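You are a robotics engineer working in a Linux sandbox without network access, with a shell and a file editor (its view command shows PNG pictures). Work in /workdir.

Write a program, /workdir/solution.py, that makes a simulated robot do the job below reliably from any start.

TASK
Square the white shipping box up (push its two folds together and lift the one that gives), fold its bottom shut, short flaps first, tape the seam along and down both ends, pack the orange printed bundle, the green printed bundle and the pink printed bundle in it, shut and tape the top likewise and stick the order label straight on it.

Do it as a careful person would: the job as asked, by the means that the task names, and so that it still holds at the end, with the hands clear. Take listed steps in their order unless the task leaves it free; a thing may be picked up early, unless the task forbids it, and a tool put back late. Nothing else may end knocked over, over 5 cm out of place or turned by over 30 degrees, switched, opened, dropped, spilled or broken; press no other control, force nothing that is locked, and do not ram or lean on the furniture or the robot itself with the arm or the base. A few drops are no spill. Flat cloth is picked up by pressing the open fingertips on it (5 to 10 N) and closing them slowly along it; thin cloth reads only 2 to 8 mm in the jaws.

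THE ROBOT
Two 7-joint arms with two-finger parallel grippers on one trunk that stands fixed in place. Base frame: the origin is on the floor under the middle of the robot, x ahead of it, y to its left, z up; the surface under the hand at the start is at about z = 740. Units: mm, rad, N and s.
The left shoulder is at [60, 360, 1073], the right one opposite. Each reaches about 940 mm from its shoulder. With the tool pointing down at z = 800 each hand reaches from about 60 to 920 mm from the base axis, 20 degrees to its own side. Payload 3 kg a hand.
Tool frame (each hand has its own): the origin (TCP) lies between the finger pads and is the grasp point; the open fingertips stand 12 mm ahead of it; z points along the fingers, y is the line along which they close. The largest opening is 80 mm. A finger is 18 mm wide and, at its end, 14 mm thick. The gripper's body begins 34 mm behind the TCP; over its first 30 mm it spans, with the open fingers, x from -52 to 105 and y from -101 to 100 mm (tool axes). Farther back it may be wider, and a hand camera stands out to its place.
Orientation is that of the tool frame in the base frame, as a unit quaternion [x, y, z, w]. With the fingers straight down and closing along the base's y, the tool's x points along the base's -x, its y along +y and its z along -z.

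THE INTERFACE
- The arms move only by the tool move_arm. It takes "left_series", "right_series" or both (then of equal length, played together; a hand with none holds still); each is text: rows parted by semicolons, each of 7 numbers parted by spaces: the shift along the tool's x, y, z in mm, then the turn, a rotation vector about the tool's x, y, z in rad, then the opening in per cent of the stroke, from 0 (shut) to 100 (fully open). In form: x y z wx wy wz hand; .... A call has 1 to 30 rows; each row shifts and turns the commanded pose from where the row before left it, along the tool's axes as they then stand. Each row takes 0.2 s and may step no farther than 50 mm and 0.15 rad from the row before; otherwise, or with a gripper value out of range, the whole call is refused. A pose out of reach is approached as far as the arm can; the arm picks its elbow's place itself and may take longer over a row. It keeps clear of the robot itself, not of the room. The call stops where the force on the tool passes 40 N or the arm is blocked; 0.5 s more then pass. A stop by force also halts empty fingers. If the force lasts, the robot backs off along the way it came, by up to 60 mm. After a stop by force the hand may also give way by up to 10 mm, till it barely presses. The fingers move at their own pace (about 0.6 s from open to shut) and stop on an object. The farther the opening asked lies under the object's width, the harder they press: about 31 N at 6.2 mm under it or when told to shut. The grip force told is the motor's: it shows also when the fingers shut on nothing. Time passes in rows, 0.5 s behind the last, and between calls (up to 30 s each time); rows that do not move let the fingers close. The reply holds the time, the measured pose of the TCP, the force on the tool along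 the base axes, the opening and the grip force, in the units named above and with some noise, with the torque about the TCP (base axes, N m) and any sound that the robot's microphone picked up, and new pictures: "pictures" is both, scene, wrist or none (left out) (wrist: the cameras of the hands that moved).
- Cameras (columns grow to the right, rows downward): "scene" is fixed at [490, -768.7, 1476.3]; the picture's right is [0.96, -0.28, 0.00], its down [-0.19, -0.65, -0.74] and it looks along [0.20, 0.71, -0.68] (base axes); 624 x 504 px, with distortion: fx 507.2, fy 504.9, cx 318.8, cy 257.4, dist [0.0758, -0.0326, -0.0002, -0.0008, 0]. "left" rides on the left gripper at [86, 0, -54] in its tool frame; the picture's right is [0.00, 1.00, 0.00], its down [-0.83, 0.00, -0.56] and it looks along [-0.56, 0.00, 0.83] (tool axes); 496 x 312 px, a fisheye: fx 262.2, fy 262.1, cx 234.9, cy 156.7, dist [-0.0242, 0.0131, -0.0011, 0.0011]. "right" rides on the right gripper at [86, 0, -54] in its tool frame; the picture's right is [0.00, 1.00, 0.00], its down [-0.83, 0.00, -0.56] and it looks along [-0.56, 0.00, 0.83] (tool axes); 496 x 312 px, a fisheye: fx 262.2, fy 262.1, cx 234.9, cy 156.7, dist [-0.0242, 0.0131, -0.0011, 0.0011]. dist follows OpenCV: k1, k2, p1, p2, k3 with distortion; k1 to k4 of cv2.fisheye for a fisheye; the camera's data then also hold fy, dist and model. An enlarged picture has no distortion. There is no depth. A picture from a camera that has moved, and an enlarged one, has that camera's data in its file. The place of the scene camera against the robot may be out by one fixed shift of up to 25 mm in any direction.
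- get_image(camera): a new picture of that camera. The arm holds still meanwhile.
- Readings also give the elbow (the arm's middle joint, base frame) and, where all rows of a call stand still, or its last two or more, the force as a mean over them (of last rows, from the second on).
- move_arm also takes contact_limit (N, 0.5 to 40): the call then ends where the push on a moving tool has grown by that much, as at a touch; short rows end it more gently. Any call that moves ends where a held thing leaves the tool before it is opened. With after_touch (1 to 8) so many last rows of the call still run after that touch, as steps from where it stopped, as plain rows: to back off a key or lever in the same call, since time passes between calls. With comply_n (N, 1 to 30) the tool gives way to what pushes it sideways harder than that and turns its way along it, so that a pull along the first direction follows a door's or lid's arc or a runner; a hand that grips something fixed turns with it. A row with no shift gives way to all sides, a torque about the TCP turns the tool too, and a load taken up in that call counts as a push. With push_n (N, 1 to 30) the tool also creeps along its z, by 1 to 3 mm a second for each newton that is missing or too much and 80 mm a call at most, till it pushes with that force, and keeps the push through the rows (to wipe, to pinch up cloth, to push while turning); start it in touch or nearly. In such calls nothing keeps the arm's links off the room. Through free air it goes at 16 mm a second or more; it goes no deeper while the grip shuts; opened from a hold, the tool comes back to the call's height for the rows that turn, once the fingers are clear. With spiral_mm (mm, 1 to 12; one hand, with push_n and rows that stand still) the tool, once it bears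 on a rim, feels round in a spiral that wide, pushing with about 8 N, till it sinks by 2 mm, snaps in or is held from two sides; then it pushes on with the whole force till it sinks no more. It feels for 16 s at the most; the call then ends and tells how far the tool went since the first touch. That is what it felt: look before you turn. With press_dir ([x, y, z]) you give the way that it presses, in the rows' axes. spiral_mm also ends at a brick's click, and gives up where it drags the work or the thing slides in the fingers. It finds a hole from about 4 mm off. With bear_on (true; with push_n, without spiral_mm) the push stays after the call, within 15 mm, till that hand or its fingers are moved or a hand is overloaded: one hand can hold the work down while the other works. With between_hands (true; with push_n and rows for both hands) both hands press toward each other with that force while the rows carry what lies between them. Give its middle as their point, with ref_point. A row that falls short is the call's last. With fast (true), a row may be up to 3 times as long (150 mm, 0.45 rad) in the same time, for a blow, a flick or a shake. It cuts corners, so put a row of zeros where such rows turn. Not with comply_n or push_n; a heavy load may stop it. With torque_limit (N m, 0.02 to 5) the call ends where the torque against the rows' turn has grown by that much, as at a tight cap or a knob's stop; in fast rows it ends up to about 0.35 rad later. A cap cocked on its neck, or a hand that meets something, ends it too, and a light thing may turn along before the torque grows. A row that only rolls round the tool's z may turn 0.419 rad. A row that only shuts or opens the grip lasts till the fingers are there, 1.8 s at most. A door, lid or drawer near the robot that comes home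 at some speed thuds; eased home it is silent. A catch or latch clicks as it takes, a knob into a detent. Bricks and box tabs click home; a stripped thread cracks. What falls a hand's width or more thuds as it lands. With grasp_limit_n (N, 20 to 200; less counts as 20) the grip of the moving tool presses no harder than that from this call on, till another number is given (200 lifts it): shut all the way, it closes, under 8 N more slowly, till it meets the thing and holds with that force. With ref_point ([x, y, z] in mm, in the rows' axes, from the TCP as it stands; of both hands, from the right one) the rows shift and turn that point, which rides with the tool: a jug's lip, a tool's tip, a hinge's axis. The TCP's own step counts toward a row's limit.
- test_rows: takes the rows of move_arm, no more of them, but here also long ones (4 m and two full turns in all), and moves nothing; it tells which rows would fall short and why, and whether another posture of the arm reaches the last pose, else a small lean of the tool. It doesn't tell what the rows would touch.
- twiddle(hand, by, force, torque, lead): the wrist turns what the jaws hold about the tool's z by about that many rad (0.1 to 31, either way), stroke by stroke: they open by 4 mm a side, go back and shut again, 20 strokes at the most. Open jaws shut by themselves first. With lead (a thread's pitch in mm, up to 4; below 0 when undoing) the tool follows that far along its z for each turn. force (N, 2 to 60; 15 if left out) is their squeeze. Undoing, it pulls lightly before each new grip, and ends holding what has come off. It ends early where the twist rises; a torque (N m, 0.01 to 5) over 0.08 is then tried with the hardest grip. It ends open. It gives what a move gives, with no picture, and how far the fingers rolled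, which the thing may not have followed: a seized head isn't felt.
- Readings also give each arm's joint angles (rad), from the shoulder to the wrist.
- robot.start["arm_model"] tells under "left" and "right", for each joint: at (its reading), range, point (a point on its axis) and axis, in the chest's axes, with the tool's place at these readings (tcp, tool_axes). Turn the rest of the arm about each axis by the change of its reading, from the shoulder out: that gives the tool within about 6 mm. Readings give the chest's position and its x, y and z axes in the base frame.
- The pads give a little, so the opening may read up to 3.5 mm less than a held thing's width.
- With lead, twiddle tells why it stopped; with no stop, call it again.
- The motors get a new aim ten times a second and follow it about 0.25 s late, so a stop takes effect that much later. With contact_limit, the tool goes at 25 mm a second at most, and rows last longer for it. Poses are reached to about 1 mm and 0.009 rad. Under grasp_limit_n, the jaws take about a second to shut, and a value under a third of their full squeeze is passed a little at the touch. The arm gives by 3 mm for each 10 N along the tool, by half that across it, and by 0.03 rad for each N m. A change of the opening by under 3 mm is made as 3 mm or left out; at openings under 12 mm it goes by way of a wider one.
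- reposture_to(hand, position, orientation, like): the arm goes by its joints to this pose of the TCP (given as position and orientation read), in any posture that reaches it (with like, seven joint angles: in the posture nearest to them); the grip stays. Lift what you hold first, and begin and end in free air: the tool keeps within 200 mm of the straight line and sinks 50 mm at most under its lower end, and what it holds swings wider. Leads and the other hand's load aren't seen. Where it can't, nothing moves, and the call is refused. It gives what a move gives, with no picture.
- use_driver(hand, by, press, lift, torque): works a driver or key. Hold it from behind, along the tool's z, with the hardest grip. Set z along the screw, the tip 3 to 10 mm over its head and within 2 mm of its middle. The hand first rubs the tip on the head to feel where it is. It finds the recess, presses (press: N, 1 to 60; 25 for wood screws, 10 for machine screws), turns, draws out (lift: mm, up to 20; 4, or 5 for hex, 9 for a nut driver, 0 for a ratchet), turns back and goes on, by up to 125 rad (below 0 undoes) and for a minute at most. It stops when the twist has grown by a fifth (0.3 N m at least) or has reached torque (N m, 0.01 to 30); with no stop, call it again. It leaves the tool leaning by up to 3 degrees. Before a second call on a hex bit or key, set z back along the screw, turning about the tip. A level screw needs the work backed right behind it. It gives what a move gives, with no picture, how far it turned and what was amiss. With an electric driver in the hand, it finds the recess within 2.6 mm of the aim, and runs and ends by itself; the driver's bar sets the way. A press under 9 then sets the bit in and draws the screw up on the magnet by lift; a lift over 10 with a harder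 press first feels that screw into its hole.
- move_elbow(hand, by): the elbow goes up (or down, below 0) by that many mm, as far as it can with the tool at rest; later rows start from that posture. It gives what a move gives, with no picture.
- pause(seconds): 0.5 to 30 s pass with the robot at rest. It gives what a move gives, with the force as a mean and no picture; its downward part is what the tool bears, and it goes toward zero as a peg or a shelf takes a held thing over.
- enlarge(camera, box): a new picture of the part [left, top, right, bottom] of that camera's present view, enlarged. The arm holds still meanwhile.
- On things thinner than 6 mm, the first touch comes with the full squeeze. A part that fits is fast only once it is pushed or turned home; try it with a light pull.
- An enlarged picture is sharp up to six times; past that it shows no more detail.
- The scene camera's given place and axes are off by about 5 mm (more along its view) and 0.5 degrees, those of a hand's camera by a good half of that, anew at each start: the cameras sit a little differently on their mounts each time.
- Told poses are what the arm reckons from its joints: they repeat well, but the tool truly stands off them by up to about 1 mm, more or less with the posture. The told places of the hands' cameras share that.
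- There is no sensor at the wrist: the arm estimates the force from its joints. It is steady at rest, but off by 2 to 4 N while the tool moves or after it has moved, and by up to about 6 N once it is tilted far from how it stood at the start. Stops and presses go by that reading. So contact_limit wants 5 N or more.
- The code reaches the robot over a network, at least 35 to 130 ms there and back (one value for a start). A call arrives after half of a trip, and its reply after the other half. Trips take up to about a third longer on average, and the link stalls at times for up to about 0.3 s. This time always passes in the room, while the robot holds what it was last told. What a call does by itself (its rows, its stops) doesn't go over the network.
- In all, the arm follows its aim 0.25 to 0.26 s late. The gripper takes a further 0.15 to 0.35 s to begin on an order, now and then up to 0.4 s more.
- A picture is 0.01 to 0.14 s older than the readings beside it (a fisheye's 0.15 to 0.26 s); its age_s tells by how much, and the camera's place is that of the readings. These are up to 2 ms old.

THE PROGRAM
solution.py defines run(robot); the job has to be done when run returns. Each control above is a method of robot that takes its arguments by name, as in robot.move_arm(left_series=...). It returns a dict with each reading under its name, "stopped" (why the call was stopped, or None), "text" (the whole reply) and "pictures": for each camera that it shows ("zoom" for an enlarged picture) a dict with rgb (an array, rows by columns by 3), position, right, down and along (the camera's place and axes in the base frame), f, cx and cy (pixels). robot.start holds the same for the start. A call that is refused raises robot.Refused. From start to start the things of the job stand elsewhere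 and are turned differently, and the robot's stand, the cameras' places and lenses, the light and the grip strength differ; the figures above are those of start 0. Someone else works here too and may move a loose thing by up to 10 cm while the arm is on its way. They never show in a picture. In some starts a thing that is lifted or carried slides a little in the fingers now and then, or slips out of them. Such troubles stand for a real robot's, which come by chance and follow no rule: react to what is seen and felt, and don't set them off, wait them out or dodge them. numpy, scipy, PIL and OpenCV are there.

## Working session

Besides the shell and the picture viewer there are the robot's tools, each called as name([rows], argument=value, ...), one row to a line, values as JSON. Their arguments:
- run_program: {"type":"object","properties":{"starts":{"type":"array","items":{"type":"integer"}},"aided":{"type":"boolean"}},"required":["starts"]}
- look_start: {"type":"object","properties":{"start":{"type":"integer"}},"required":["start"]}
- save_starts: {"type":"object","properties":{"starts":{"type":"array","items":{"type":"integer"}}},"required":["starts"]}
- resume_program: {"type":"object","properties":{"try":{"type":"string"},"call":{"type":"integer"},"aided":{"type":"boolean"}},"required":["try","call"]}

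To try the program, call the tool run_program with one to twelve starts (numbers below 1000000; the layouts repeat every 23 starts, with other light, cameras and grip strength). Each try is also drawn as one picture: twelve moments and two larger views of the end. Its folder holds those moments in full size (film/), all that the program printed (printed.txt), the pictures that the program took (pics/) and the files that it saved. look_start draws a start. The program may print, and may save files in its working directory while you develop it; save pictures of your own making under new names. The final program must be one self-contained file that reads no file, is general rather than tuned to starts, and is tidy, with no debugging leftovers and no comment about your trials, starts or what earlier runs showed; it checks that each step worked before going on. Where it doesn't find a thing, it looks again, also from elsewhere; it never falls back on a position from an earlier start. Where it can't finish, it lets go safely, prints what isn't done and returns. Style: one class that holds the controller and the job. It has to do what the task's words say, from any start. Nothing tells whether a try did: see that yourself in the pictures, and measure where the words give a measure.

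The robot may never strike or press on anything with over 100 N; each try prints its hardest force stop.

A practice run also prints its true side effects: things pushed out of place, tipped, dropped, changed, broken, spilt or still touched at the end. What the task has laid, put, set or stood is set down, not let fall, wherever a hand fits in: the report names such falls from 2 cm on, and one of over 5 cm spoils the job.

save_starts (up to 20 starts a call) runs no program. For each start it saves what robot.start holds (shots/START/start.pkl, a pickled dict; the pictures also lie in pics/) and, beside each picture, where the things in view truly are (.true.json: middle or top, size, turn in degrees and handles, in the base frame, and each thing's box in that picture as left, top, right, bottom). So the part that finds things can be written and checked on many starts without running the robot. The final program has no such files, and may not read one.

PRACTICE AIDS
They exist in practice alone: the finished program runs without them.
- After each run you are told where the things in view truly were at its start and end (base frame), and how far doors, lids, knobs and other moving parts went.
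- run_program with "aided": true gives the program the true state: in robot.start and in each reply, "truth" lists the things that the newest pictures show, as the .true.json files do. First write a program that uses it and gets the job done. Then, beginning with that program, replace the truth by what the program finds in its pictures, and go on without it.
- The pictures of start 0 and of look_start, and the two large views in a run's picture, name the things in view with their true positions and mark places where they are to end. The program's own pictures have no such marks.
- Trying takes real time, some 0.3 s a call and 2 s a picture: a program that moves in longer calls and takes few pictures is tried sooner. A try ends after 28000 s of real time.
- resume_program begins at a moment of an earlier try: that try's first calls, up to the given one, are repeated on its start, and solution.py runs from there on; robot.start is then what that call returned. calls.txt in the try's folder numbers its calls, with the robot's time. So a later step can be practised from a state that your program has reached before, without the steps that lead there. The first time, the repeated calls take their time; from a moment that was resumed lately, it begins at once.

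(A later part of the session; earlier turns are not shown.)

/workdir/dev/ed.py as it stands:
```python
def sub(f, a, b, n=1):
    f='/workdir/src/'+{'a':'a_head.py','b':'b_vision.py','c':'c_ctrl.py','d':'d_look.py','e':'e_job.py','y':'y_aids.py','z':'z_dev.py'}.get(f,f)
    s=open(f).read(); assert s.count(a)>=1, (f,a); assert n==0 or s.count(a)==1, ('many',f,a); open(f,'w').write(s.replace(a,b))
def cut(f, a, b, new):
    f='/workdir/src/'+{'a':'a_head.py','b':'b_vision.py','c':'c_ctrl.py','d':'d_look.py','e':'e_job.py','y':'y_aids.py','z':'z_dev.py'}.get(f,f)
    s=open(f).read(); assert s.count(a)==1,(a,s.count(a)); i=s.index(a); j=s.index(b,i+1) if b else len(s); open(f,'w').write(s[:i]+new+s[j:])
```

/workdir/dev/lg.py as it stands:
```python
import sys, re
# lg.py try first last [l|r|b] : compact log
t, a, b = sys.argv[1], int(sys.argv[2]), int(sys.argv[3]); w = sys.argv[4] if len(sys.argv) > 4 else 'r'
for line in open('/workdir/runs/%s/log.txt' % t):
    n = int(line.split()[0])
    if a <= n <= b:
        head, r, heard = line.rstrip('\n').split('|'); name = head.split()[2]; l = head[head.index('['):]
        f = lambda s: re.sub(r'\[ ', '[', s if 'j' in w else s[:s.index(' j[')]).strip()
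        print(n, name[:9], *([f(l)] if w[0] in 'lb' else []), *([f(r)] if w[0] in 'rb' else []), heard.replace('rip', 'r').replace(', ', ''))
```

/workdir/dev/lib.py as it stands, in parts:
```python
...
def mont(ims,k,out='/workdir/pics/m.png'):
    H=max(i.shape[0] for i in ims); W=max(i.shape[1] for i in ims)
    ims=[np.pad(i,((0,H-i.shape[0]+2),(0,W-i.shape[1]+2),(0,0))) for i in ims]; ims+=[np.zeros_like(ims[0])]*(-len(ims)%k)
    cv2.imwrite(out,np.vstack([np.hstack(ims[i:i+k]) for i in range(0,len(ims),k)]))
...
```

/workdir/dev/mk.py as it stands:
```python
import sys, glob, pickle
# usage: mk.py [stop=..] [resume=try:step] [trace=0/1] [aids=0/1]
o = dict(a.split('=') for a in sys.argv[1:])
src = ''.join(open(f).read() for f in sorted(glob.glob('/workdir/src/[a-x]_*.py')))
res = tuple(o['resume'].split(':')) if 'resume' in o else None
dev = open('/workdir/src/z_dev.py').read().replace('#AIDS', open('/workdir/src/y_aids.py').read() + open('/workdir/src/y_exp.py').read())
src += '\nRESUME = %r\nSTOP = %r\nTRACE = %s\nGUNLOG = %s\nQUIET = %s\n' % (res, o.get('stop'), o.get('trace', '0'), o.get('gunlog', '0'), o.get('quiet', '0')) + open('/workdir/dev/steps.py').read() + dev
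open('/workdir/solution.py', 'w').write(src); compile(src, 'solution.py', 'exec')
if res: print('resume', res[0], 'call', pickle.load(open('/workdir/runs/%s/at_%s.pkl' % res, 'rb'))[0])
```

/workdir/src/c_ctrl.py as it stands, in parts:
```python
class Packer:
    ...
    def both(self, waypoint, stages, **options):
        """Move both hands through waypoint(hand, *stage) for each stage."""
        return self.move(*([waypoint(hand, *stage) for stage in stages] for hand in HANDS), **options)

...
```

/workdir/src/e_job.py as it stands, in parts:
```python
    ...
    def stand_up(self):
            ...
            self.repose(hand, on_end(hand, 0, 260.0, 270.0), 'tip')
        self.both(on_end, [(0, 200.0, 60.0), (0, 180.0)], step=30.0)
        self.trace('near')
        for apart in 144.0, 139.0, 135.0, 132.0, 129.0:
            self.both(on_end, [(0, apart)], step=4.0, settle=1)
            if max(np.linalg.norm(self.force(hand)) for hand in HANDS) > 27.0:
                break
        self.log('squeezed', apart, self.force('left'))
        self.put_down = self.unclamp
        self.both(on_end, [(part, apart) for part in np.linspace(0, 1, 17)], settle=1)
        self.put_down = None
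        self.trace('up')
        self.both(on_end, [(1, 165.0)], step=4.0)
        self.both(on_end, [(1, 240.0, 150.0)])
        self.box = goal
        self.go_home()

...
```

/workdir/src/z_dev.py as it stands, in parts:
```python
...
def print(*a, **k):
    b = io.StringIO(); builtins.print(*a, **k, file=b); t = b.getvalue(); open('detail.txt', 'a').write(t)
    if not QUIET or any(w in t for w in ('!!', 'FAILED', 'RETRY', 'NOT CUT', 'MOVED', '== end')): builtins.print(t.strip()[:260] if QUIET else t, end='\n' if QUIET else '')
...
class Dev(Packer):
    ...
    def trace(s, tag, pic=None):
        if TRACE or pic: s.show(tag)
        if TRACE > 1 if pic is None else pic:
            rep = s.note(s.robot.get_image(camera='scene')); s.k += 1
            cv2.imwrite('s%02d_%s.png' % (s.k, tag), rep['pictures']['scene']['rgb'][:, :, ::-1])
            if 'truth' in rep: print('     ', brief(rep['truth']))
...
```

```bash
cd /workdir; for s in 4 5 16 2; do echo "--- $s"; sed -n '/== shorts/,/== tape2/p' runs/084_start$s/detail.txt | cut -c1-300; done; ls runs/084_start4 | head -80 | tr '\n' ' '
```

```text
--- 4
== shorts 303
   spread v36 0.84 0.84 [706.8  -6.8 -11.8] d[46 -9 -1] c76  
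== top 322
 held flaps 0.65 [ 4.5 -1.2  1. ];== tape2 341
--- 5
== shorts 248
   spread v29 0.85 0.85 [747.7 -74.2 -18.6] d[ 49 -15  -1] c76  
== top 270
 held flaps 0.64 [26.2 -7.2  0.5];== tape2 289
--- 16
== shorts 256
  !! call 262 stopped in row 19 (right hand): the force on the tool passed its limit at 46 N (the readings are from after the stop); the commanded pose is now the measured one []
 
  RETRY fold_short_top stopped in row 19 (right hand): the force on the tool passed its limit at 46 N (the readings are from after the stop); the commanded pose is now the measured one;   spread v29 0.93 0.93 [651.1 -66.  -18.2] d[-35  11  -1] c76  
== top 269
  ?? call 277 left [ 8.2  4.  20.6] 5.4 deg [ 0.5  5.9 27.7] ''
  ?? call 278 left [ 8.2  4.  20.5] 5.4 deg [ 1.3  5.8 27.7] ''
  !! call 285 stopped in row 22 (left hand): the force on the tool passed its limit at 45 N (the readings are from after the stop); the commanded pose is now the measured one []
FAILED stopped in row 22 (left hand): the force on the tool passed its limit at 45 N (the readings are from after the stop); the commanded pose is now the measured one [('<lambda>', 1448), ('fold_long_top', 997), ('take_over_flaps', 942), ('move', 1487), ('move', 471)]
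failed #285 t=768 L[547 -27 877] f[0.9 0.7 3.6] w48 j-0.2,0.5,0.5 R[ 682 -115 847] f[-2.7 -0.2 3.7] w0 j0.5,0.4,-1.4 
      BOX[624, -152, 787] y162 t90 Bw=90 btf=57 fbf=90 ftf=94 lbf=90 ltf=-8 lw=90 rbf=90 rtf=1 rw=90
[[0.614, 0.438, 0.063, 2.046, -0.164, 0.534, 0.489], [0.115, 0.606, 0.255, 1.925, 0.517, 0.407, -1.408]]
--- 2
== shorts 286
   spread v33 0.84 0.84 [657.1 -67.1 -15.4] d[4 0 0] c77  
== top 305
 held flaps 0.77 [3.  1.5 0.7];== tape2 324
at_carry.pkl at_flip.pkl at_green.pkl at_long.pkl at_open.pkl at_orange.pkl at_pink.pkl at_short.pkl at_shorts.pkl at_splay.pkl at_survey.pkl at_tape1.pkl at_tape2.pkl at_tip.pkl at_top.pkl calls.txt detail.txt film film.png log.txt pics printed.txt s41_failed.png solution.py v01_calibrate.pkl v02_calibrate.pkl v03_search.pkl v04_box.pkl v05_box.pkl v06_box.pkl v07_box.pkl v08_box.pkl v09_box.pkl v10_held_flaps.pkl v11_look_at.pkl v12_look_at.pkl v13_sees_gun_below.pkl v14_look_at.pkl v15_look_at.pkl v16_look_at.pkl v17_sees_gun_below.pkl v18_look_at.pkl v19_box.pkl v20_ends.pkl v21_ends.pkl v22_box.pkl v23_box.pkl v24_look_at.pkl v25_held_bundle.pkl v26_box.pkl v27_look_at.pkl v28_box.pkl v29_look_at.pkl v30_look_at.pkl v31_held_bundle.pkl v32_box.pkl v33_look_at.pkl v34_held_bundle.pkl v35_box.pkl v36_box.pkl v37_held_flaps.pkl v38_look_at.pkl v39_look_at.pkl v40_sees_gun_below.pkl 
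```

```bash
cd /workdir; echo 4; python3 dev/lg.py 084_start4 304 322 b; echo 16; python3 dev/lg.py 084_start16 257 269 b; grep -n "FAILED" -A3 runs/084_start4/detail.txt | cut -c1-250; grep -n "FAILED" -A3 runs/084_start5/detail.txt | cut -c1-250; cat dev/lib.py
```

```text
4
304 rise [680 87 1100] f[0.4 -1.1 -1.9] w48 [646 -80 1090] f[0.5 -0.8 -1.8] w48  
305 repose [520 300 1130] f[2.7 -4.3 2.9] w48 [645 -80 1090] f[0.7 0.6 -0.8] w48  
306 travel [520 300 1130] f[2.2 -3.3 2.5] w48 [819 -30 970] f[0.7 0.3 -0.7] w0  
307 fold_shor [520 300 1130] f[2.8 -3.1 3. ] w48 [821 -30 945] f[0.9 0.6 0. ] w0  
308 fold_shor [520 300 1130] f[3.1 -3.2 3.2] w48 [820 -30 906] f[0. 0.7 0.4] w0  
309 fold_shor [519 300 1131] f[2.9 -3.3 2.7] w48 [763 -16 831] f[-1.4 0.7 11.7] w0  
310 wait [519 300 1131] f[3.1 -3.3 2.6] w48 [763 -16 831] f[-0.9 1.1 11.4] w0  
311 fold_shor [520 300 1130] f[3. -2.7 2.5] w48 [774 -21 962] f[2. 0.8 -1.1] w0  
312 rise [520 300 1130] f[2.5 -2.9 1.7] w48 [773 -21 1101] f[0.6 0.9 -0.8] w0  
313 repose [520 300 1130] f[1.5 -2.8 1.3] w48 [520 -300 1130] f[0.9 0.9 -1.4] w0  
314 travel [501 34 971] f[1.5 -0.5 -0.4] w0 [520 -300 1130] f[1. 0.3 -0.4] w0  
315 fold_shor [499 33 942] f[0.9 -2.6 -0.7] w0 [520 -300 1130] f[-0.1 1. -0.6] w0  
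316 fold_shor [499 32 902] f[1.2 -2.5 1.1] w0 [520 -300 1130] f[-0.1 1.2 -0.5] w0  
317 fold_shor [558 20 823] f[-0.7 -1.9 3. ] w0 [520 -300 1130] f[0.4 1.4 -0.8] w0  
318 wait [558 20 823] f[-0.8 -1.8 3. ] w0 [520 -300 1130] f[0.3 1.4 -1. ] w0  
319 fold_shor [546 24 961] f[0. -3.2 1.2] w0 [521 -300 1130] f[0.9 0.5 -1.1] w0  
320 travel [676 85 1089] f[2.3 -1.7 0.7] w0 [644 -81 1090] f[0.9 -0.7 -0.9] w0  
321 look [676 85 1089] f[2.3 -1.7 0.7] w0 [644 -81 1090] f[0.9 -0.7 -0.9] w0  
322 look [676 85 1089] f[2.3 -1.7 0.7] w0 [644 -81 1090] f[0.9 -0.7 -0.9] w0  
16
257 rise [714 5 1101] f[0. -0.5 0.5] w48 [660 -156 1090] f[1.6 -0.6 1. ] w0  
258 repose [520 301 1131] f[0.5 -2.6 0.2] w48 [660 -156 1090] f[1.9 -0.9 0.1] w0  
259 travel [520 300 1131] f[-0.2 -2.5 0. ] w48 [840 -127 970] f[0. -2.8 0. ] w0  
260 fold_shor [520 300 1131] f[0.3 -1.9 -0.1] w48 [841 -127 944] f[1.1 -1.2 -0.4] w0  
261 fold_shor [520 300 1131] f[0.1 -1.8 -0.2] w48 [842 -127 904] f[-0.3 -2.3 0.5] w0  
262 fold_shor [520 300 1130] f[0.3 -2.6 -1.4] w48 [791 -110 876] f[0.5 -1.6 6.2] w0  
263 let_go [520 300 1130] f[0.1 -2.5 -1.6] w48 [791 -110 876] f[0.8 -1.6 1.9] w48  
264 rise [520 300 1130] f[-0.1 -2.5 -0.9] w48 [790 -109 1099] f[1. -0.8 0.1] w48  
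265 repose [520 300 1130] f[-0.1 -2.4 -0.9] w48 [790 -109 1099] f[0.8 -1.4 -0.2] w48  
266 repose [520 300 1130] f[0.3 -1.7 -0.3] w48 [520 -300 1130] f[2. -0.4 1. ] w48  
267 travel [712 4 1091] f[-0.1 -1.8 -1.8] w48 [660 -159 1089] f[0. -0.6 0.9] w48  
268 look [712 4 1091] f[-0.1 -1.8 -1.8] w48 [660 -159 1089] f[0. -0.6 0.9] w48  
269 look [712 4 1091] f[-0.1 -1.8 -1.8] w48 [660 -159 1089] f[0. -0.6 0.9] w48  
58:FAILED a pose is out of reach [('<lambda>', 1448), ('tape', 1559), ('tape', 1189), ('tape_far_end', 1112), ('move', 1487), ('move', 471)]
59-failed #365 t=996 L[597 16 848] f[ 3.4 -2.4 16.3] w48 j-0.2,0.5,0.5 R[ 892 -56 1045] f[-0.6 -2.8 -4.8] w22 j1.2,1.2,1.0 thud
60-      BOX[693, -88, 787] y169 t90 Bw=91 btf=90 fbf=90 ftf=90 ltf=90 lw=89 rbf=90 rtf=-5 rw=89
61-[[0.492, 0.532, 0.082, 1.981, -0.185, 0.503, 0.513], [0.04, 1.407, 0.552, 0.426, 1.22, 1.152, 1.005]]
45:FAILED a pose is out of reach [('<lambda>', 1448), ('tape', 1559), ('tape', 1189), ('tape_far_end', 1112), ('move', 1487), ('move', 471)]
46-failed #324 t=901 L[642 -38 847] f[-0.6 0.9 16.1] w48 j-0.2,0.6,0.4 R[ 926 -176 1083] f[-0.8 -1. -4.9] w22 j1.1,1.1,1.2 
47-      BOX[724, -153, 787] y163 t90 Bw=91 btf=90 fbf=90 ftf=90 ltf=90 lw=89 rbf=90 rtf=-5 rw=89
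48-[[0.489, 0.702, 0.131, 1.686, -0.209, 0.628, 0.421], [-0.094, 1.367, 0.571, 0.393, 1.11, 1.145, 1.22]]
import glob, pickle, json, time, sys
src=''.join(open(f).read() for f in sorted(glob.glob('/workdir/src/[a-x]_*.py')))
exec(compile(src,'src','exec'))
np.set_printoptions(precision=2, suppress=True, linewidth=200)
def shot(i):
    s=pickle.load(open(f'/workdir/shots/{i}/start.pkl','rb')); T={}
    for cam in ('scene','left','right'):
        j=json.load(open(f'/workdir/shots/{i}/pics/000_{cam}.true.json'))
        for t in (j if isinstance(j,list) else j['things']): T[t['name']]=t
    return s,T
def ortho(c, spot, z, hu, hn, k=2., tone=None):
    o,u,n=axes(spot,z)
    a=np.arange(-hu,hu,1/k); b=np.arange(hn,-hn,-1/k)
    P=o+a[None,:,None]*u+b[:,None,None]*n
    x,y=project(c,P)
    return cv2.remap(c['rgb'] if tone is None else c['tones'][tone],x.astype(np.float32),y.astype(np.float32),cv2.INTER_CUBIC)
def load(f): return pickle.load(open(sorted(glob.glob('/workdir/runs/'+f))[0],'rb'))
def ticks(im,k=2.):
    im=np.ascontiguousarray(im[:,:,::-1]); h,w=im.shape[:2]
    for a in range(-300,301,10):
        L=12 if a%50==0 else 5
        cv2.line(im,(int(w/2+a*k),0),(int(w/2+a*k),L),(0,255,255),1); cv2.line(im,(0,int(h/2+a*k)),(L,int(h/2+a*k)),(0,255,255),1)
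    cv2.drawMarker(im,(w//2,h//2),(0,255,255),cv2.MARKER_CROSS,8)
    return im
def mont(ims,k,out='/workdir/pics/m.png'):
    H=max(i.shape[0] for i in ims); W=max(i.shape[1] for i in ims)
    ims=[np.pad(i,((0,H-i.shape[0]+2),(0,W-i.shape[1]+2),(0,0))) for i in ims]; ims+=[np.zeros_like(ims[0])]*(-len(ims)%k)
    cv2.imwrite(out,np.vstack([np.hstack(ims[i:i+k]) for i in range(0,len(ims),k)]))
def prep(c, off=None):
    c=dict(c); c['tones']=tones(c['rgb']); c['position']=np.array(c['position'],float)
    if off is not None: c['position']=c['position']+np.array([c['right'],c['down'],c['along']]).T@off
    return c
def calib(c, p, R, w):
    c=prep(c); yaw=bearing(-R[:,0])
    pose,q=fit([c],lambda _:pads_model(w),[p[0],p[1],yaw,p[2],0],[10,10,0,10,0],2.0)
    d=p-pose[[0,1,3]]
    return np.array([c['right'],c['down'],c['along']])@d,q
def calibs(s):
    return {h:calib(s['pictures'][h],np.array(s[h+'_position']),Rotation.from_quat(s[h+'_orientation']).as_matrix(),s[h+'_width']) for h in HANDS}
def draw(c,model,pose,k=1):
    im=cv2.resize(np.ascontiguousarray(c['rgb'][:,:,::-1]),None,fx=k,fy=k,interpolation=cv2.INTER_CUBIC)
    for _,P,_ in model:
        x,y=project(c,P@turn(Z,pose[2]).T+[pose[0],pose[1],pose[3]])
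        for a,b in zip(x,y): cv2.circle(im,(int((a+.5)*k),int((b+.5)*k)),1,(0,255,255),-1)
    return im
def truths(T):
    o={}
    for c in COLOURS:
        t=T.get(c+' printed bundle')
        if t: o[c]=np.array([*t['centre'][:2],t['yaw']])
    t=T.get('red tape gun')
    if t: o['gun']=np.array([*t['handles'][0][:2],t['yaw']])
    t=T.get('order label')
    if t: o['label']=np.array([*t['centre'][:2],t['yaw']+90])
    t=T.get('white shipping box inside')
    if t: c, u, n = axes([*t['top'][:2], t['yaw']]); o['flat']=np.array([*(c + 80 * u + 40 * n)[:2], t['yaw']])
    return o
def builder(k): return {'gun':gun_model,'label':label_model,'flat':flat_model}.get(k, lambda _:bundle_model(k,768.,0))
def err(p,t): e=p[:3]-t[:3]; e[2]=(e[2]+90)%180-90; return e
_C={}
def cal(i):
    if i not in _C: _C[i]=calibs(shot(i)[0])
    return _C[i]
```

```bash
cd /workdir; sed -n 1,30p runs/084_start3/detail.txt | cut -c1-260; python3 dev/lg.py 084_start3 30 46 b; echo; python3 dev/lg.py 084_start2 30 48 b; ls runs/084_start3 runs/084_start3/film; grep -v "^ " runs/084_start3/printed.txt | head
```

```text
== survey 0
   search v3 0.88 0.99 0.78 0.81 0.84 e[-3 -1  0] e[-1  0  0] e[-2 -2 -1] e[ 0 -3 -1] e[-2 -4  0]
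   flat v4 0.92 [672.9 -31.5 -89.1] d[ 0  3 -1] c0  
== open 11
   flat v5 0.80 [606.8 -49.5 -90.4] d[2 0 0] c0  
   sleeve v6 0.74 0.42 [606.1 -54.  -90.5] d[ -1 -20   0] c55 54.5 
== tip 33
 squeezed 135.00 [-3.6 31.6  5. ];  !! thud at 43
   upturned v10 0.42 0.24 [ 980.5  -48.5 -138.3] d[356 -38 -48] c47 None 
FAILED the box is not seen as upturned or sleeve [('<lambda>', 1448), ('advance', 1410), ('persist', 1404), ('sees_box', 634), ('look_at_box', 1530), ('look_at_box', 631)]
failed #59 t=145 L[ 832 168 1188] f[-1.9 1.3 -0.1] w60 j-0.1,1.3,-1.4 R[ 800 -235 1189] f[ 0.9 -1.1 0.3] w60 j-0.0,1.5,-1.3 thud
      BOX[411, -11, 165] y-82 t180
[[0.18, 0.709, 0.127, 0.822, -0.091, 1.304, -1.374], [0.147, 0.681, 0.042, 0.798, -0.028, 1.543, -1.304]]
30 open_flat [607 166 957] f[-0.6 -0.4 -0.4] w0 [606 -258 1052] f[1.6 -0.5 -0.6] w0  
31 travel [607 127 1099] f[-1.8 1.5 -0.5] w0 [605 -194 1100] f[-0.7 -1.3 0.3] w0  
32 look [607 127 1099] f[-1.8 1.5 -0.5] w0 [605 -194 1100] f[-0.7 -1.3 0.3] w0  
33 look [607 127 1099] f[-1.8 1.5 -0.5] w0 [605 -194 1100] f[-0.7 -1.3 0.3] w0  
34 rise [607 127 1099] f[-1.9 1.5 -0.6] w0 [605 -194 1100] f[-0.8 -1.3 0.3] w0  
35 repose [611 210 1123] f[0.7 0.6 -1.6] w0 [605 -194 1100] f[0.1 -1.1 0.5] w0  
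36 rise [611 210 1123] f[0.8 0.6 -1.7] w0 [605 -194 1100] f[0.2 -1.2 0.5] w0  
37 repose [611 210 1123] f[1.1 1. -2. ] w0 [606 -339 1122] f[3. -1.6 -5. ] w0  
38 stand_up [609 131 853] f[1.5 1.4 -1.4] w60 [606 -258 853] f[3.8 -2.3 -3.7] w60  
39 stand_up [610 105 852] f[-1.1 19.3 -0.2] w60 [608 -230 856] f[3.8 -17. 2.4] w61  
40 stand_up [610 104 853] f[-2.1 25.8 1.6] w60 [609 -228 857] f[4.6 -21.7 6.8] w62  
41 stand_up [610 104 852] f[-3.6 31.6 5. ] w59 [610 -228 857] f[7.3 -27.1 7.6] w62  
42 stand_up [656 142 868] f[0.3 5.4 -1.9] w60 [654 -161 869] f[2. -5.6 -1.7] w60  
43 stand_up [656 169 869] f[1.3 -0.6 -1.9] w60 [654 -189 869] f[1.9 1.5 -4.6] w60  thud
44 stand_up [657 245 1018] f[-0.5 -0.3 -3.1] w60 [653 -264 1018] f[2.8 1.9 -3.8] w60  
45 rise [657 245 1100] f[0.7 -1.2 -1.9] w60 [653 -264 1100] f[3.4 0.8 -3.7] w60  
46 repose [520 300 1130] f[-0.6 0. -0.8] w60 [653 -264 1100] f[1.5 0.1 -1.7] w60  

30 open_flat [605 196 959] f[1. 1. -0.7] w0 [603 -230 1052] f[0.5 0.9 -1. ] w0  
31 travel [604 158 1100] f[0.5 -0.8 -0.7] w0 [604 -164 1100] f[0.3 -0.5 -0.8] w0  
32 look [604 158 1100] f[0.5 -0.8 -0.7] w0 [604 -164 1100] f[0.3 -0.5 -0.8] w0  
33 look [604 158 1100] f[0.5 -0.8 -0.7] w0 [604 -164 1100] f[0.3 -0.5 -0.8] w0  
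34 rise [604 158 1100] f[0.4 -0.7 -0.7] w0 [604 -164 1100] f[0.4 -0.5 -0.7] w0  
35 repose [608 259 1123] f[1.4 -1. 1.3] w0 [603 -164 1100] f[-0.8 1.3 -1.8] w0  
36 rise [608 259 1122] f[1.3 -1. 1. ] w0 [603 -164 1100] f[-0.2 1.6 -2. ] w0  
37 repose [608 258 1122] f[1.4 -2. 1.3] w0 [606 -291 1123] f[2.6 0.9 -1. ] w0  
38 stand_up [608 180 852] f[1.4 -1.5 0.7] w60 [606 -210 853] f[1. 0.9 -0.1] w60  
39 stand_up [609 146 852] f[1.1 5.3 3.7] w60 [606 -176 853] f[2.4 -3.6 -0.3] w60  
40 stand_up [609 143 853] f[1. 7.9 6.1] w59 [607 -172 854] f[2.2 -6.6 3.6] w61  
41 stand_up [610 139 853] f[1.1 8.3 6.1] w59 [606 -168 853] f[3.1 -4.5 0.5] w61  
42 stand_up [610 138 853] f[0.9 11. 4.7] w60 [606 -168 854] f[2.7 -9.1 1.4] w61  
43 stand_up [610 138 853] f[0.9 16.4 5.2] w60 [607 -168 854] f[1.3 -14.3 3.2] w61  
44 stand_up [657 144 866] f[-1.1 14.1 0.4] w60 [654 -162 868] f[-0.3 -15.6 -1.6] w60  
45 stand_up [656 171 867] f[-0.5 -1.5 -0.4] w60 [653 -190 868] f[0.3 1. 0.2] w60  
46 stand_up [655 245 1017] f[-0.5 -1. 0.6] w60 [653 -265 1018] f[1.8 0.4 -0.3] w60  
47 rise [656 244 1099] f[-0.1 -1.2 1.6] w60 [654 -265 1100] f[1.6 -0.9 -2.4] w60  
48 repose [520 300 1130] f[1.4 0.1 -1.3] w60 [653 -264 1100] f[1.2 1.1 -0.4] w60  
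runs/084_start3:
at_open.pkl
at_survey.pkl
at_tip.pkl
calls.txt
detail.txt
film
film.png
log.txt
pics
printed.txt
s11_failed.png
solution.py
v01_calibrate.pkl
v02_calibrate.pkl
v03_search.pkl
v04_box.pkl
v05_box.pkl
v06_box.pkl
v07_box.pkl
v08_box.pkl
v09_box.pkl
v10_box.pkl

runs/084_start3/film:
00_0s.png
01_21s.png
02_26s.png
03_38s.png
04_81s.png
05_88s.png
06_101s.png
07_107s.png
08_123s.png
09_137s.png
10_145s.png
11_151s.png
!! thud at 43
FAILED the box is not seen as upturned or sleeve [('<lambda>', 1448), ('advance', 1410), ('persist', 1404), ('sees_box', 634), ('look_at_box', 1530), ('look_at_box', 631)]
```

```bash
cd /workdir; grep -h "sleeve v\|squeezed" runs/08[0-4]_start*/detail.txt runs/07*_start*/detail.txt 2>/dev/null | cut -c1-170 | head -40; sed -n 36,46p runs/084_start3/calls.txt | cut -c1-100; cd dev; python3 -c "
from lib import *
ims=[cv2.imread(f) for f in sorted(glob.glob('/workdir/runs/084_start3/film/*.png'))[4:7]]
print(ims[0].shape)
mont(ims,3)"
```

```text
   sleeve v6 0.68 0.37 [656.3 -59.3 -89.9] d[ 1 -9  0] c64 65.0 
 squeezed 129.00 [-2.4 17.2  5.4];   upturned v7 0.59 0.33 [673.  -16.2 -89.3] d[ 0 -6  1] c90 88.9 
   sleeve v6 0.67 0.35 [ 653.4 -139.   -90.4] d[  0 -10   0] c79 79.2 
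 squeezed 129.00 [-0.7 17.5  2.5];   upturned v7 0.66 0.33 [675.1 -77.8 -90.4] d[2 1 0] c91 89.7 
   sleeve v6 0.71 0.41 [654.6 -74.3 -90.1] d[ 1 -9  0] c63 64.7 
 squeezed 129.00 [-5.1 19.   8.6];   upturned v7 0.53 0.35 [672.6  -9.3 -89.9] d[0 5 0] c90 89.2 
   sleeve v6 0.72 0.33 [604.7 -12.  -90.2] d[ 0 -7  0] c64 63.8 
 squeezed 129.00 [ 0.9 16.4  5.2];   upturned v7 0.57 0.34 [623.1  -9.2 -90.6] d[0 1 0] c90 90.3 
   sleeve v6 0.74 0.42 [606.1 -54.  -90.5] d[ -1 -20   0] c55 54.5 
 squeezed 135.00 [-3.6 31.6  5. ];  !! thud at 43
   sleeve v6 0.72 0.32 [607.6  50.  -89.9] d[ 0 -7  0] c65 64.8 
 squeezed 129.00 [-1.3 15.1  5.9];   upturned v7 0.76 0.34 [625.1  -8.8 -90.2] d[-1  1  0] c90 89.7 
   sleeve v6 0.66 0.36 [658.3 -38.5 -89.5] d[ 1 -8  0] c76 76.2 
 squeezed 129.00 [-2.1 15.3 -1.8];   upturned v7 0.71 0.29 [678.   -7.5 -89.5] d[2 2 0] c90 90.4 
   sleeve v6 0.69 0.38 [605.2  -3.  -90.5] d[-1 -8  0] c64 64.3 
 squeezed 129.00 [-1.5 22.7  8.5];   upturned v7 0.63 0.34 [624.6  -9.2 -90.8] d[0 1 0] c92 89.8 
36 101.3 s move_arm
37 104.0 s reposture_to
38 106.8 s move_arm
39 109.3 s move_arm
40 110.5 s move_arm
41 111.6 s move_arm
42 115.8 s move_arm
43 117.9 s move_arm
44 119.3 s move_arm
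45 120.2 s move_arm
46 122.9 s reposture_to
(400, 640, 3)
```

View /workdir/pics/m.png

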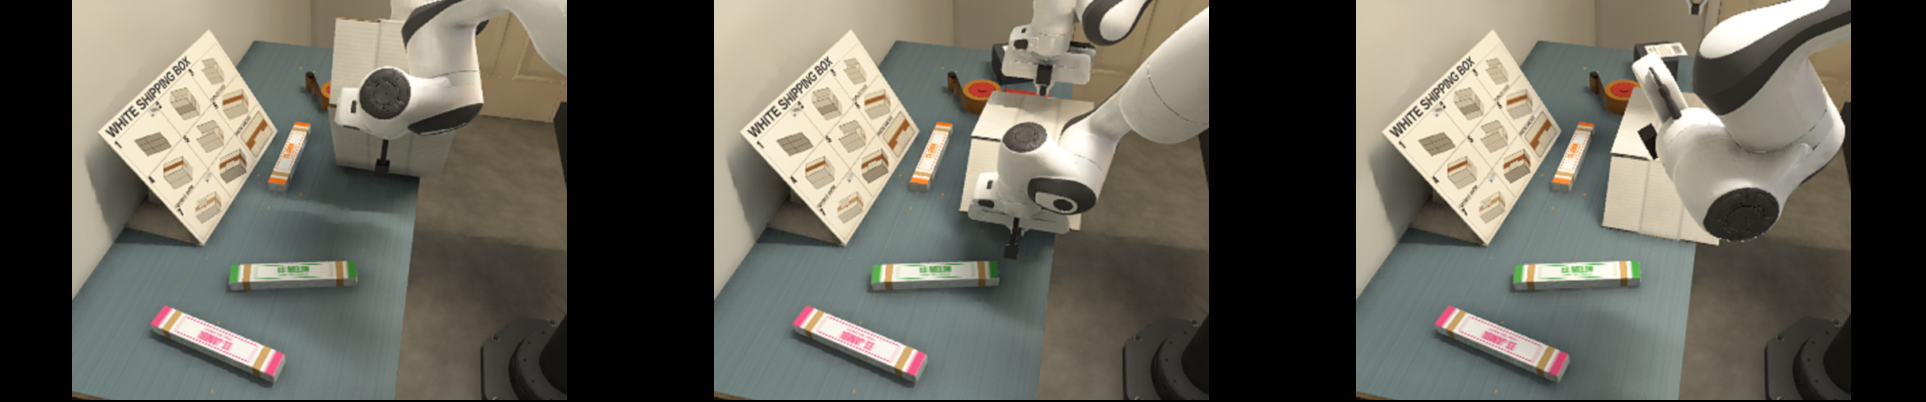

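```bash
cd /workdir/dev; cat > /tmp/e.py <<'EOF'
from ed import *
sub('e', """        self.put_down = self.unclamp
        self.both(on_end, [(part""", """        self.trace('clamped')
        self.put_down = self.unclamp
        self.both(on_end, [(part""")
EOF
PYTHONPATH=. python3 /tmp/e.py; cd ..; python3 dev/mk.py resume=084_start3:tip stop=short trace=2; sed -n '/== open/,/== tip/p' runs/084_start3/detail.txt; python3 dev/lg.py 084_start3 19 30 b;  python3 dev/lg.py 084_start2 19 30 b
```

```text
resume 084_start3 call 33
== open 11
   flat v5 0.80 [606.8 -49.5 -90.4] d[2 0 0] c0  
   sleeve v6 0.74 0.42 [606.1 -54.  -90.5] d[ -1 -20   0] c55 54.5 
== tip 33
19 look [606 110 1031] f[-2.1 0.2 0.4] w0 [604 -210 1030] f[1.3 -0.7 -0.1] w0  
20 open_flat [607 183 784] f[-1.3 0. 1.1] w0 [605 -283 788] f[-0.9 -0.6 1.6] w0  
21 open_flat [608 183 754] f[-1.5 1. -0.7] w0 [605 -283 757] f[-0.6 -1.2 0.6] w0  
22 open_flat [608 174 753] f[-3.1 18.5 3. ] w0 [605 -274 757] f[-0.7 -18.9 2.6] w0  
23 open_flat [607 174 772] f[-0.7 10.9 -1.1] w0 [605 -262 812] f[-0.7 -11.3 1. ] w0  
24 open_flat [607 64 946] f[1.3 0.9 -2.3] w0 [605 -201 904] f[-0.4 -5.7 2.2] w0  
25 open_flat [606 30 973] f[1.1 1.1 -2.5] w0 [606 -160 909] f[0.6 -2.2 -0.4] w0  
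26 wait [606 30 973] f[1.1 1.2 -2.5] w0 [606 -160 909] f[0.6 -1.8 -1.2] w0  
27 open_flat [607 139 780] f[-1.9 0.9 -0.6] w0 [605 -211 899] f[0.4 -0.3 -1. ] w0  
28 open_flat [607 141 758] f[-0.5 1.2 -1. ] w0 [606 -216 896] f[-0.4 0.7 -0.2] w0  
29 open_flat [607 156 758] f[-0.9 -1.1 -0.7] w0 [605 -229 903] f[0. 0.1 0.2] w0  
30 open_flat [607 166 957] f[-0.6 -0.4 -0.4] w0 [606 -258 1052] f[1.6 -0.5 -0.6] w0  
19 look [604 140 1030] f[0.5 0.1 -0.8] w0 [603 -181 1030] f[0.8 0.6 -0.5] w0  
20 open_flat [605 213 784] f[0.9 -0.7 -1.7] w0 [602 -254 787] f[1.8 1.4 0. ] w0  
21 open_flat [604 213 755] f[-0.6 -0.2 -1.6] w0 [602 -254 757] f[1.1 2. -0.3] w0  
22 open_flat [605 203 755] f[0.1 18.2 0.4] w0 [603 -243 757] f[1.4 -18.5 0.4] w0  
23 open_flat [605 204 773] f[0.2 10.5 -2.5] w0 [603 -232 812] f[-1.7 -10.1 1.5] w0  
24 open_flat [605 93 947] f[-0.6 1.2 -1.2] w0 [603 -171 903] f[-0.7 -0.3 -0.5] w0  
25 open_flat [608 68 977] f[-1. 15. 5.6] w0 [603 -137 906] f[0.9 -14.9 -6.8] w0  
26 wait [608 68 977] f[-1. 15.2 6.3] w0 [603 -137 906] f[0.9 -14.5 -6.5] w0  
27 open_flat [605 174 781] f[1.1 10.1 1. ] w0 [604 -185 902] f[0. -7.3 6.8] w0  
28 open_flat [604 175 759] f[1. 8.7 -1.1] w0 [604 -190 900] f[0.6 -5.2 6.1] w0  
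29 open_flat [604 184 759] f[0. -0.3 -1.5] w0 [602 -200 902] f[1.3 0.4 -1.3] w0  
30 open_flat [605 196 959] f[1. 1. -0.7] w0 [603 -230 1052] f[0.5 0.9 -1. ] w0  
```

```bash
cd /workdir; python3 dev/mk.py resume=084_start3:open stop=short trace=2; for s in 2 3 4 5 8 12 16 17; do python3 dev/lg.py 084_start$s 10 40 b | grep -B2 -A1 wait | cut -c1-110; echo; done
```

```text
resume 084_start3 call 11
24 open_flat [605 93 947] f[-0.6 1.2 -1.2] w0 [603 -171 903] f[-0.7 -0.3 -0.5] w0  
25 open_flat [608 68 977] f[-1. 15. 5.6] w0 [603 -137 906] f[0.9 -14.9 -6.8] w0  
26 wait [608 68 977] f[-1. 15.2 6.3] w0 [603 -137 906] f[0.9 -14.5 -6.5] w0  
27 open_flat [605 174 781] f[1.1 10.1 1. ] w0 [604 -185 902] f[0. -7.3 6.8] w0  

24 open_flat [607 64 946] f[1.3 0.9 -2.3] w0 [605 -201 904] f[-0.4 -5.7 2.2] w0  
25 open_flat [606 30 973] f[1.1 1.1 -2.5] w0 [606 -160 909] f[0.6 -2.2 -0.4] w0  
26 wait [606 30 973] f[1.1 1.2 -2.5] w0 [606 -160 909] f[0.6 -1.8 -1.2] w0  
27 open_flat [607 139 780] f[-1.9 0.9 -0.6] w0 [605 -211 899] f[0.4 -0.3 -1. ] w0  

24 open_flat [607 155 946] f[-0.7 -2.9 -0.9] w0 [609 -108 903] f[-0.2 -1.2 -2. ] w0  
25 open_flat [610 130 977] f[0.2 13. 5.7] w0 [610 -75 906] f[1.3 -17.7 -5.6] w0  
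26 wait [610 130 977] f[0. 13. 5.8] w0 [610 -75 906] f[1.6 -17.2 -5.6] w0  
27 open_flat [608 235 781] f[0.1 9. 0.9] w0 [610 -122 903] f[0.3 -6.7 6.3] w0  

24 open_flat [655 68 946] f[-0.6 1.8 -1.5] w0 [659 -196 902] f[0.2 -2.1 -1.1] w0  
25 open_flat [659 43 977] f[-1.3 15.2 3.8] w0 [659 -164 904] f[-0.2 -16. -5.8] w0  
26 wait [659 43 977] f[-1.3 15.3 4.2] w0 [659 -164 904] f[-0.3 -15.7 -5.5] w0  
27 open_flat [654 144 781] f[0.5 -0.8 -1. ] w0 [660 -208 898] f[0.4 0.3 1.2] w0  

24 open_flat [608 103 947] f[-2. 3.9 -0.7] w0 [606 -160 903] f[-0.4 -1.8 -1.2] w0  
25 open_flat [610 79 978] f[-0.7 16.4 6.1] w0 [606 -126 906] f[0.2 -15. -7.2] w0  
26 wait [610 79 978] f[-0.8 16.1 6. ] w0 [606 -126 906] f[0.6 -14.7 -7.5] w0  
27 open_flat [608 183 782] f[0.6 11.9 2.8] w0 [606 -175 903] f[-0.1 -7.3 7.1] w0  

24 open_flat [655 48 946] f[0.6 1.3 0.2] w0 [655 -215 903] f[0.2 -0.8 -1. ] w0  
25 open_flat [659 23 978] f[-2. 16.5 7.7] w0 [655 -182 905] f[-0.4 -14.9 -6.5] w0  
26 wait [659 23 977] f[-1.6 16.5 7. ] w0 [655 -182 905] f[-0.3 -15.1 -6.5] w0  
27 open_flat [655 128 780] f[0.1 10.7 1.5] w0 [656 -231 903] f[-0.2 -5.6 7.5] w0  

24 open_flat [654 -31 947] f[-0.7 3.6 1. ] w0 [653 -294 902] f[0. -2.9 -0.7] w0  
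25 open_flat [658 -57 978] f[-0.5 17.1 5. ] w0 [653 -262 904] f[1.2 -18.5 -8. ] w0  
26 wait [658 -57 978] f[-0.5 17.1 4.9] w0 [653 -262 904] f[1.1 -18.6 -8. ] w0  
27 open_flat [654 44 781] f[0.5 -0.9 1.1] w0 [653 -306 899] f[0.7 -1.7 0. ] w0  

24 open_flat [653 33 946] f[-2. -0.5 -0.4] w0 [654 -230 903] f[1.2 -3.8 1.6] w0  
25 open_flat [657 8 978] f[-0.4 14. 5.3] w0 [654 -198 905] f[1. -18.9 -4.4] w0  
26 wait [658 8 978] f[-0.2 13.6 6.2] w0 [654 -197 905] f[0.7 -18.2 -4.4] w0  
27 open_flat [654 114 781] f[-0.3 11.7 1. ] w0 [655 -245 903] f[2.4 -8.1 9.7] w0  
```

resume_program(try="084_start3", call=11, aided=true)

```text
start 3: the program ran to its end; ended at 134 s after 47 calls; force stops 0; side effects: none; picture: runs/085_start3/film.png
truly, at the start (base frame, mm): white shipping box middle [673.0, 49.0, 742.0], turned -89.0 degrees; orange printed bundle middle [853.0, -87.0, 754.0], turned -90.0 degrees; white shipping box inside top [633.0, 48.0, 823.0], turned -89.0 degrees; green printed bundle middle [749.0, 271.0, 754.0], turned -165.0 degrees; pink printed bundle middle [842.0, 438.0, 754.0], turned -11.0 degrees; order label middle [691.0, -555.0, 815.0], turned -67.0 degrees; white shipping box back bottom flap middle [589.0, -112.0, 751.0], turned to 0.0 degrees (shut 90.0, open 0.0); white shipping box back wall middle [675.0, -111.0, 751.0], turned to 178.0 degrees (shut 90.0, open 0.0); red tape gun middle [742.0, -357.0, 769.0], turned -1.0 degrees; white shipping box back top flap middle [762.0, -110.0, 751.0], turned to 0.0 degrees (shut 90.0, open 0.0); white shipping box front bottom flap middle [586.0, 48.0, 742.0], turned to 0.0 degrees (shut 90.0, open 0.0); label feeder middle [715.0, -545.0, 777.0], turned -67.0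 degrees; white shipping box front top flap middle [759.0, 50.0, 742.0], turned to 0.0 degrees (shut 90.0, open 0.0); white shipping box left bottom flap middle [589.0, 103.0, 748.0], turned to 0.0 degrees (shut 90.0, open 0.0); white shipping box left wall middle [672.0, 104.0, 748.0], turned to 2.0 degrees (shut 90.0, open 0.0); white shipping box left top flap middle [754.0, 105.0, 748.0], turned to 0.0 degrees (shut 90.0, open 0.0)
truly, at the end (base frame, mm): white shipping box middle [547.0, -9.0, 866.0], turned -91.0 degrees; orange printed bundle middle [853.0, -87.0, 754.0], turned -90.0 degrees; white shipping box inside top [628.0, -11.0, 906.0], turned -91.0 degrees; green printed bundle middle [749.0, 271.0, 754.0], turned -165.0 degrees; pink printed bundle middle [842.0, 438.0, 754.0], turned -11.0 degrees; order label middle [691.0, -555.0, 815.0], turned -67.0 degrees; white shipping box left bottom flap middle [631.0, 126.0, 949.0], turned to 0.0 degrees (shut 90.0, open 0.0); white shipping box right bottom flap middle [625.0, -147.0, 949.0], turned to -0.0 degrees (shut 90.0, open 0.0); white shipping box front bottom flap middle [547.0, -9.0, 953.0], turned to 0.0 degrees (shut 90.0, open 0.0); white shipping box back bottom flap middle [710.0, -12.0, 953.0], turned to 0.1 degrees (shut 90.0, open 0.0); white shipping box left wall middle [631.0, 126.0, 866.0], turned to 90.0 degrees (shut 90.0, open 0.0); white shipping box right wall middle [626.0, -147.0, 866.0], turned to 90.0 degrees (shut 90.0, open 0.0); white shipping box back wall middle [710.0, -12.0, 866.0], turned to 90.0 degrees (shut 90.0, open 0.0); white shipping box left top flap middle [631.0, 126.0, 784.0], turned to 0.0 degrees (shut 90.0, open 0.0); white shipping box right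 top flap middle [625.0, -147.0, 784.0], turned to -0.0 degrees (shut 90.0, open 0.0); white shipping box front top flap middle [547.0, -9.0, 780.0], turned to 0.6 degrees (shut 90.0, open 0.0)
truly, parts that move: white shipping box back bottom flap turns from 90 (shut) to 0 (open) degrees: 0 at the start, 0 to 0.1 on the way, 0.1 at the end; white shipping box back wall turns from 90 (shut) to 0 (open) degrees: 178 at the start, 45 to 178 on the way, 90 at the end; white shipping box back top flap turns from 90 (shut) to 0 (open) degrees: 0 at the start, 0 to 0.2 on the way, 0.2 at the end; white shipping box front bottom flap turns from 90 (shut) to 0 (open) degrees: 0 at the start, 0 to 0.1 on the way, 0 at the end; white shipping box front top flap turns from 90 (shut) to 0 (open) degrees: 0 at the start, 0 to 0.6 on the way, 0.6 at the end; white shipping box left bottom flap turns from 90 (shut) to 0 (open) degrees: 0 at the start, 0 to 0 on the way, 0 at the end; white shipping box left wall turns from 90 (shut) to 0 (open) degrees: 2 at the start, 2 to 135 on the way, 90 at the end; white shipping box left top flap turns from 90 (shut) to 0 (open) degrees: 0 at the start, 0 to 0 on the way, 0 at the end
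== open 11
   flat v5 0.81 [606.2 -49.2 -90.5] d[ 1  1 -1] c0  
open130 #25 t=51 L[611 40 977] f[-0.2 18.8 6.1] w0 j0.9,0.6,-1.9 R[ 605 -168 904] f[ 0.6 -18.1 -8.2] w0 j0.2,0.6,-1.4 
      BOX[610, -43, 858] y-93 t60 Bw=45 bbf=0 btf=0 fbf=0 ftf=0 lbf=0 ltf=0 lw=135
down #29 t=90 L[608 141 758] f[-1.8 0.1 -0.4] w0 j0.1,0.4,-1.3 R[ 605 -216 897] f[0.3 0.9 0.3] w0 j-0.0,0.7,-1.3 
      Bw=100 bbf=0 btf=0 fbf=0 ftf=-0 lbf=0 ltf=0 lw=80
free #32 t=94 L[608 165 957] f[-1.5 0.5 -2.1] w0 j0.1,0.8,-1.4 R[ 604 -259 1052] f[-0.4 -0.2 -1.3] w0 j-0.0,1.0,-1.4 
      Bw=100 bbf=0 btf=0 fbf=0 ftf=-0 lbf=0 ltf=0 lw=80
   sleeve v9 0.67 0.34 [609.4 -45.  -90.9] d[  3 -11   0] c80 80.5 
== tip 36
near #41 t=107 L[615 148 853] f[ 1.2 2.9 -1.7] w60 j1.9,1.1,-0.7 R[ 610 -240 853] f[ 5.4 -1.8 -4.8] w60 j1.8,1.3,-0.7 
      Bw=100 bbf=0 btf=0 fbf=0 ftf=-0 lbf=0 ltf=0 lw=80 rbf=-0 rtf=-0 rw=80
 squeezed 129.00 [ 0.1 23.   0.8];clamped #47 t=115 L[616 107 853] f[ 0.1 23. 0.8] w60 j2.0,1.1,-0.7 R[ 610 -199 853] f[ 4.4 -20.8 -1.7] w60 j1.9,1.2,-0.7 
      Bw=90 bbf=0 btf=0 fbf=0 ftf=0 lbf=0 ltf=0 lw=90 rbf=-0 rtf=-0 rw=90
up #49 t=119 L[660 142 868] f[ 1.4 18. -2.9] w60 j1.2,1.4,1.3 R[ 654 -164 868] f[ 1. -20.1 -2.3] w60 j1.2,1.4,1.2 
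      BOX[546, -9, 869] y-91 t90 Bw=90 bbf=0 btf=0 ftf=1 lbf=0 ltf=0 lw=90 rbf=-0 rtf=-0 rw=90
   upturned v13 0.71 0.33 [627.5 -11.2 -91.3] d[ 2 -1  0] c90 90.0 
== short 58
```

```bash
cd /workdir; for s in 4 5 8; do echo "--- $s"; grep -n "thud\|!!\|MOVED\|gun v\|below" runs/084_start$s/detail.txt | cut -c1-220 | head -14; grep -i "drop\|slip\|fell" runs/084_start$s/printed.txt | head -3; done; grep -n "fetch_gun" runs/084_start[458]/log.txt | grep -B1 -A1 "w[01] j[^|]*| *\(thud\)\?.*$" | awk -F'|' '{print substr($1,1,45), $2, $3}' | cut -c1-200 | head -20
```

```text
--- 4
15:   gun v11 1.00 [ 710. -245.   -3.] 
16:   gun v12 1.00 [ 709. -236.   -3.] 
17: below 0.75 [-1.5  0.9 -0.6];  !! call 105 stopped in row 23 (right hand): the held thing left the tool; the commanded pose is now the measured one []
18:  !! thud at 105
19:   gun v15 1.00 [ 685. -358.   24.] MOVED [ -24.  -122.4   26.4]
20:   gun v16 1.00 [ 651. -375.   24.] 
21: below 0.75 [-0.7  2.5 -0.6];   gun in hand #134 t364 [-1  1  6 -1  0 -1] g24 [0.22, -0.17, -0.57] [-0.2 -3.3 -4.6] [ 787 -120 1150]
23:   gun v18 1.00 e[1 0 0] 
36:  !! call 248 stopped in row 9 (left hand): the held thing left the tool; the commanded pose is now the measured one []
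37:  !! thud at 248
41:   green v30 0.97 e[ 0  0 -1] MOVED [-17. -92.  -2.]
54:   gun v38 1.00 [ 713. -237.   -3.] 
55:   gun v39 1.00 [ 711. -231.   -3.] 
56: below 0.75 [-1.5 -1.2  0. ];   gun in hand #364 t993 [-1  1  4 -1 -1  0] g24 [0.22, -0.41, -0.26] [-0.1 -4.1 -3.7] [ 839 -130 1149]
--- 5
15:   gun v11 1.00 e[ 2 -1  0] 
16: below 0.76 [-1.3  1.  -0.2]; far -8 -2.12 1.02 rrr; crept -0.21 6.10; rr; rrrrrr; near 5 7.62 -43.80 rr; cut at 38;   gun v13 1.00 e[ 2 -1  0] 
41:   gun v31 1.00 [ 683. -381.    3.] 
42: below 0.76 [-1.5  1.5 -0.7];  !! call 302 stopped in row 8 (right hand): the held thing left the tool; the commanded pose is now the measured one []
43:   gun v34 1.00 [ 681. -482.   24.] MOVED [  -2.  -100.6   21.4]
44: below 0.76 [-4.5  0.7 -0.7];  !! call 324 None ['right hand out of reach, approached as far as the arm can: row 7 (row 7: the arm is stretched; short by 13.0 mm and 0.035 rad)']
--- 8
15:   gun v11 1.00 [ 636. -303.    0.] 
16: below 0.78 [2.3 0.5 0. ];  !! call 97 stopped in row 14 (right hand): the held thing left the tool; the commanded pose is now the measured one []
17:  !! thud at 97
18:   gun v14 1.00 [ 639. -386.   21.] MOVED [  2.6 -82.4  21.1]
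20:failed #107 t=310 L[542 -33 926] f[-1.4 1.7 20.1] w48 j-0.2,0.6,0.6 R[ 639 -386 1030] f[0. 1.1 0. ] w56 j0.0,1.0,-0.0 thud
runs/084_start4/log.txt:87:87 t275 fetch_gun   [ 520 -300 1130] f[ 1.8 1.1 -0.3] w0 j[ 0.1 -0.3 0.1 2.2 0. 1.2 0.1]   
runs/084_start4/log.txt:105:105 t308 fetch_gu  [ 776 -231 1076] f[ 0.2 1. -0.8] w0 j[ 0.2 0.5 0. 1.3 -0.1 1.2 0.4]   thud
runs/084_start4/log.txt:108:108 t313 fetch_gu  [ 776 -231 1077] f[ 0. 1.1 -0.8] w56 j[ 0.2 0.5 0. 1.3 -0.1 1.2 0.4]   
--  
runs/084_start4/log.txt:133:133 t364 fetch_gu  [ 787 -120 1150] f[-0.2 -3.3 -4.6] w22 j[-0.2 0.6 0.4 1.5 1.4 1.2 1.1]   
runs/084_start4/log.txt:344:344 t952 fetch_gu  [ 520 -300 1130] f[ 0.6 2. -0.1] w0 j[ 0.1 -0.3 0.1 2.2 0. 1.2 0.1]   
runs/084_start4/log.txt:362:362 t986 fetch_gu  [ 801 -194 1100] f[-0.2 0.2 -5.1] w22 j[ 0.3 0.7 -0.1 1. -0. 1.4 1. ]   
runs/084_start4/log.txt:363:363 t993 fetch_gu  [ 840 -130 1150] f[-0.1 -4.1 -3.7] w22 j[-0.2 0.8 0.5 1.2 1.3 1.1 1.2]   
runs/084_start5/log.txt:87:87 t272 fetch_gun   [ 520 -300 1131] f[ 1. -0.1 0.8] w0 j[ 0.1 -0.3 0. 2.2 0. 1.2 0.1]   
runs/084_start5/log.txt:97:97 t292 fetch_gun   [ 769 -317 1096] f[ 0. 0.1 -3.7] w22 j[ 0.2 0.5 -0.1 1.4 -0. 1.2 0.8]   
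runs/084_start5/log.txt:98:98 t299 fetch_gun   [ 811 -202 1148] f[-0.4 -1.4 -3.7] w22 j[-0.2 0.6 0.3 1.5 1.5 1.2 1.1]   
runs/084_start5/log.txt:292:292 t840 fetch_gu  [ 520 -300 1130] f[-0.4 1. 0.7] w0 j[ 0.1 -0.3 0.1 2.2 0. 1.2 0.1]   
runs/084_start5/log.txt:302:302 t857 fetch_gu  [ 748 -378 877] f[0.6 0.5 0.7] w0 j[-0. 0.6 0. 1.7 0. 0.7 -0.1]   
runs/084_start5/log.txt:305:305 t861 fetch_gu  [ 748 -378 900] f[-0.6 1.8 0.4] w56 j[-0. 0.6 0. 1.7 0. 0.8 -0.1]   
--  
runs/084_start5/log.txt:322:322 t899 fetch_gu  [ 885 -218 1150] f[-1.1 -0.5 -3.9] w22 j[-0.3 0.9 0.4 1. 1.2 1.1 1.3]   
runs/084_start8/log.txt:87:87 t277 fetch_gun   [ 520 -300 1130] f[ 0. 0.8 -0.9] w0 j[ 0.1 -0.3 0.1 2.2 0. 1.2 0.1]   
runs/084_start8/log.txt:97:97 t296 fetch_gun   [ 703 -303 966] f[-0.2 0.7 -1.5] w0 j[ 0.1 0.4 0. 1.9 -0. 0.8 0.1]   thud
runs/084_start8/log.txt:100:100 t300 fetch_gu  [ 703 -303 966] f[-0.4 0.9 -1.3] w56 j[ 0.1 0.4 0. 1.9 -0. 0.8 0.1]   
```

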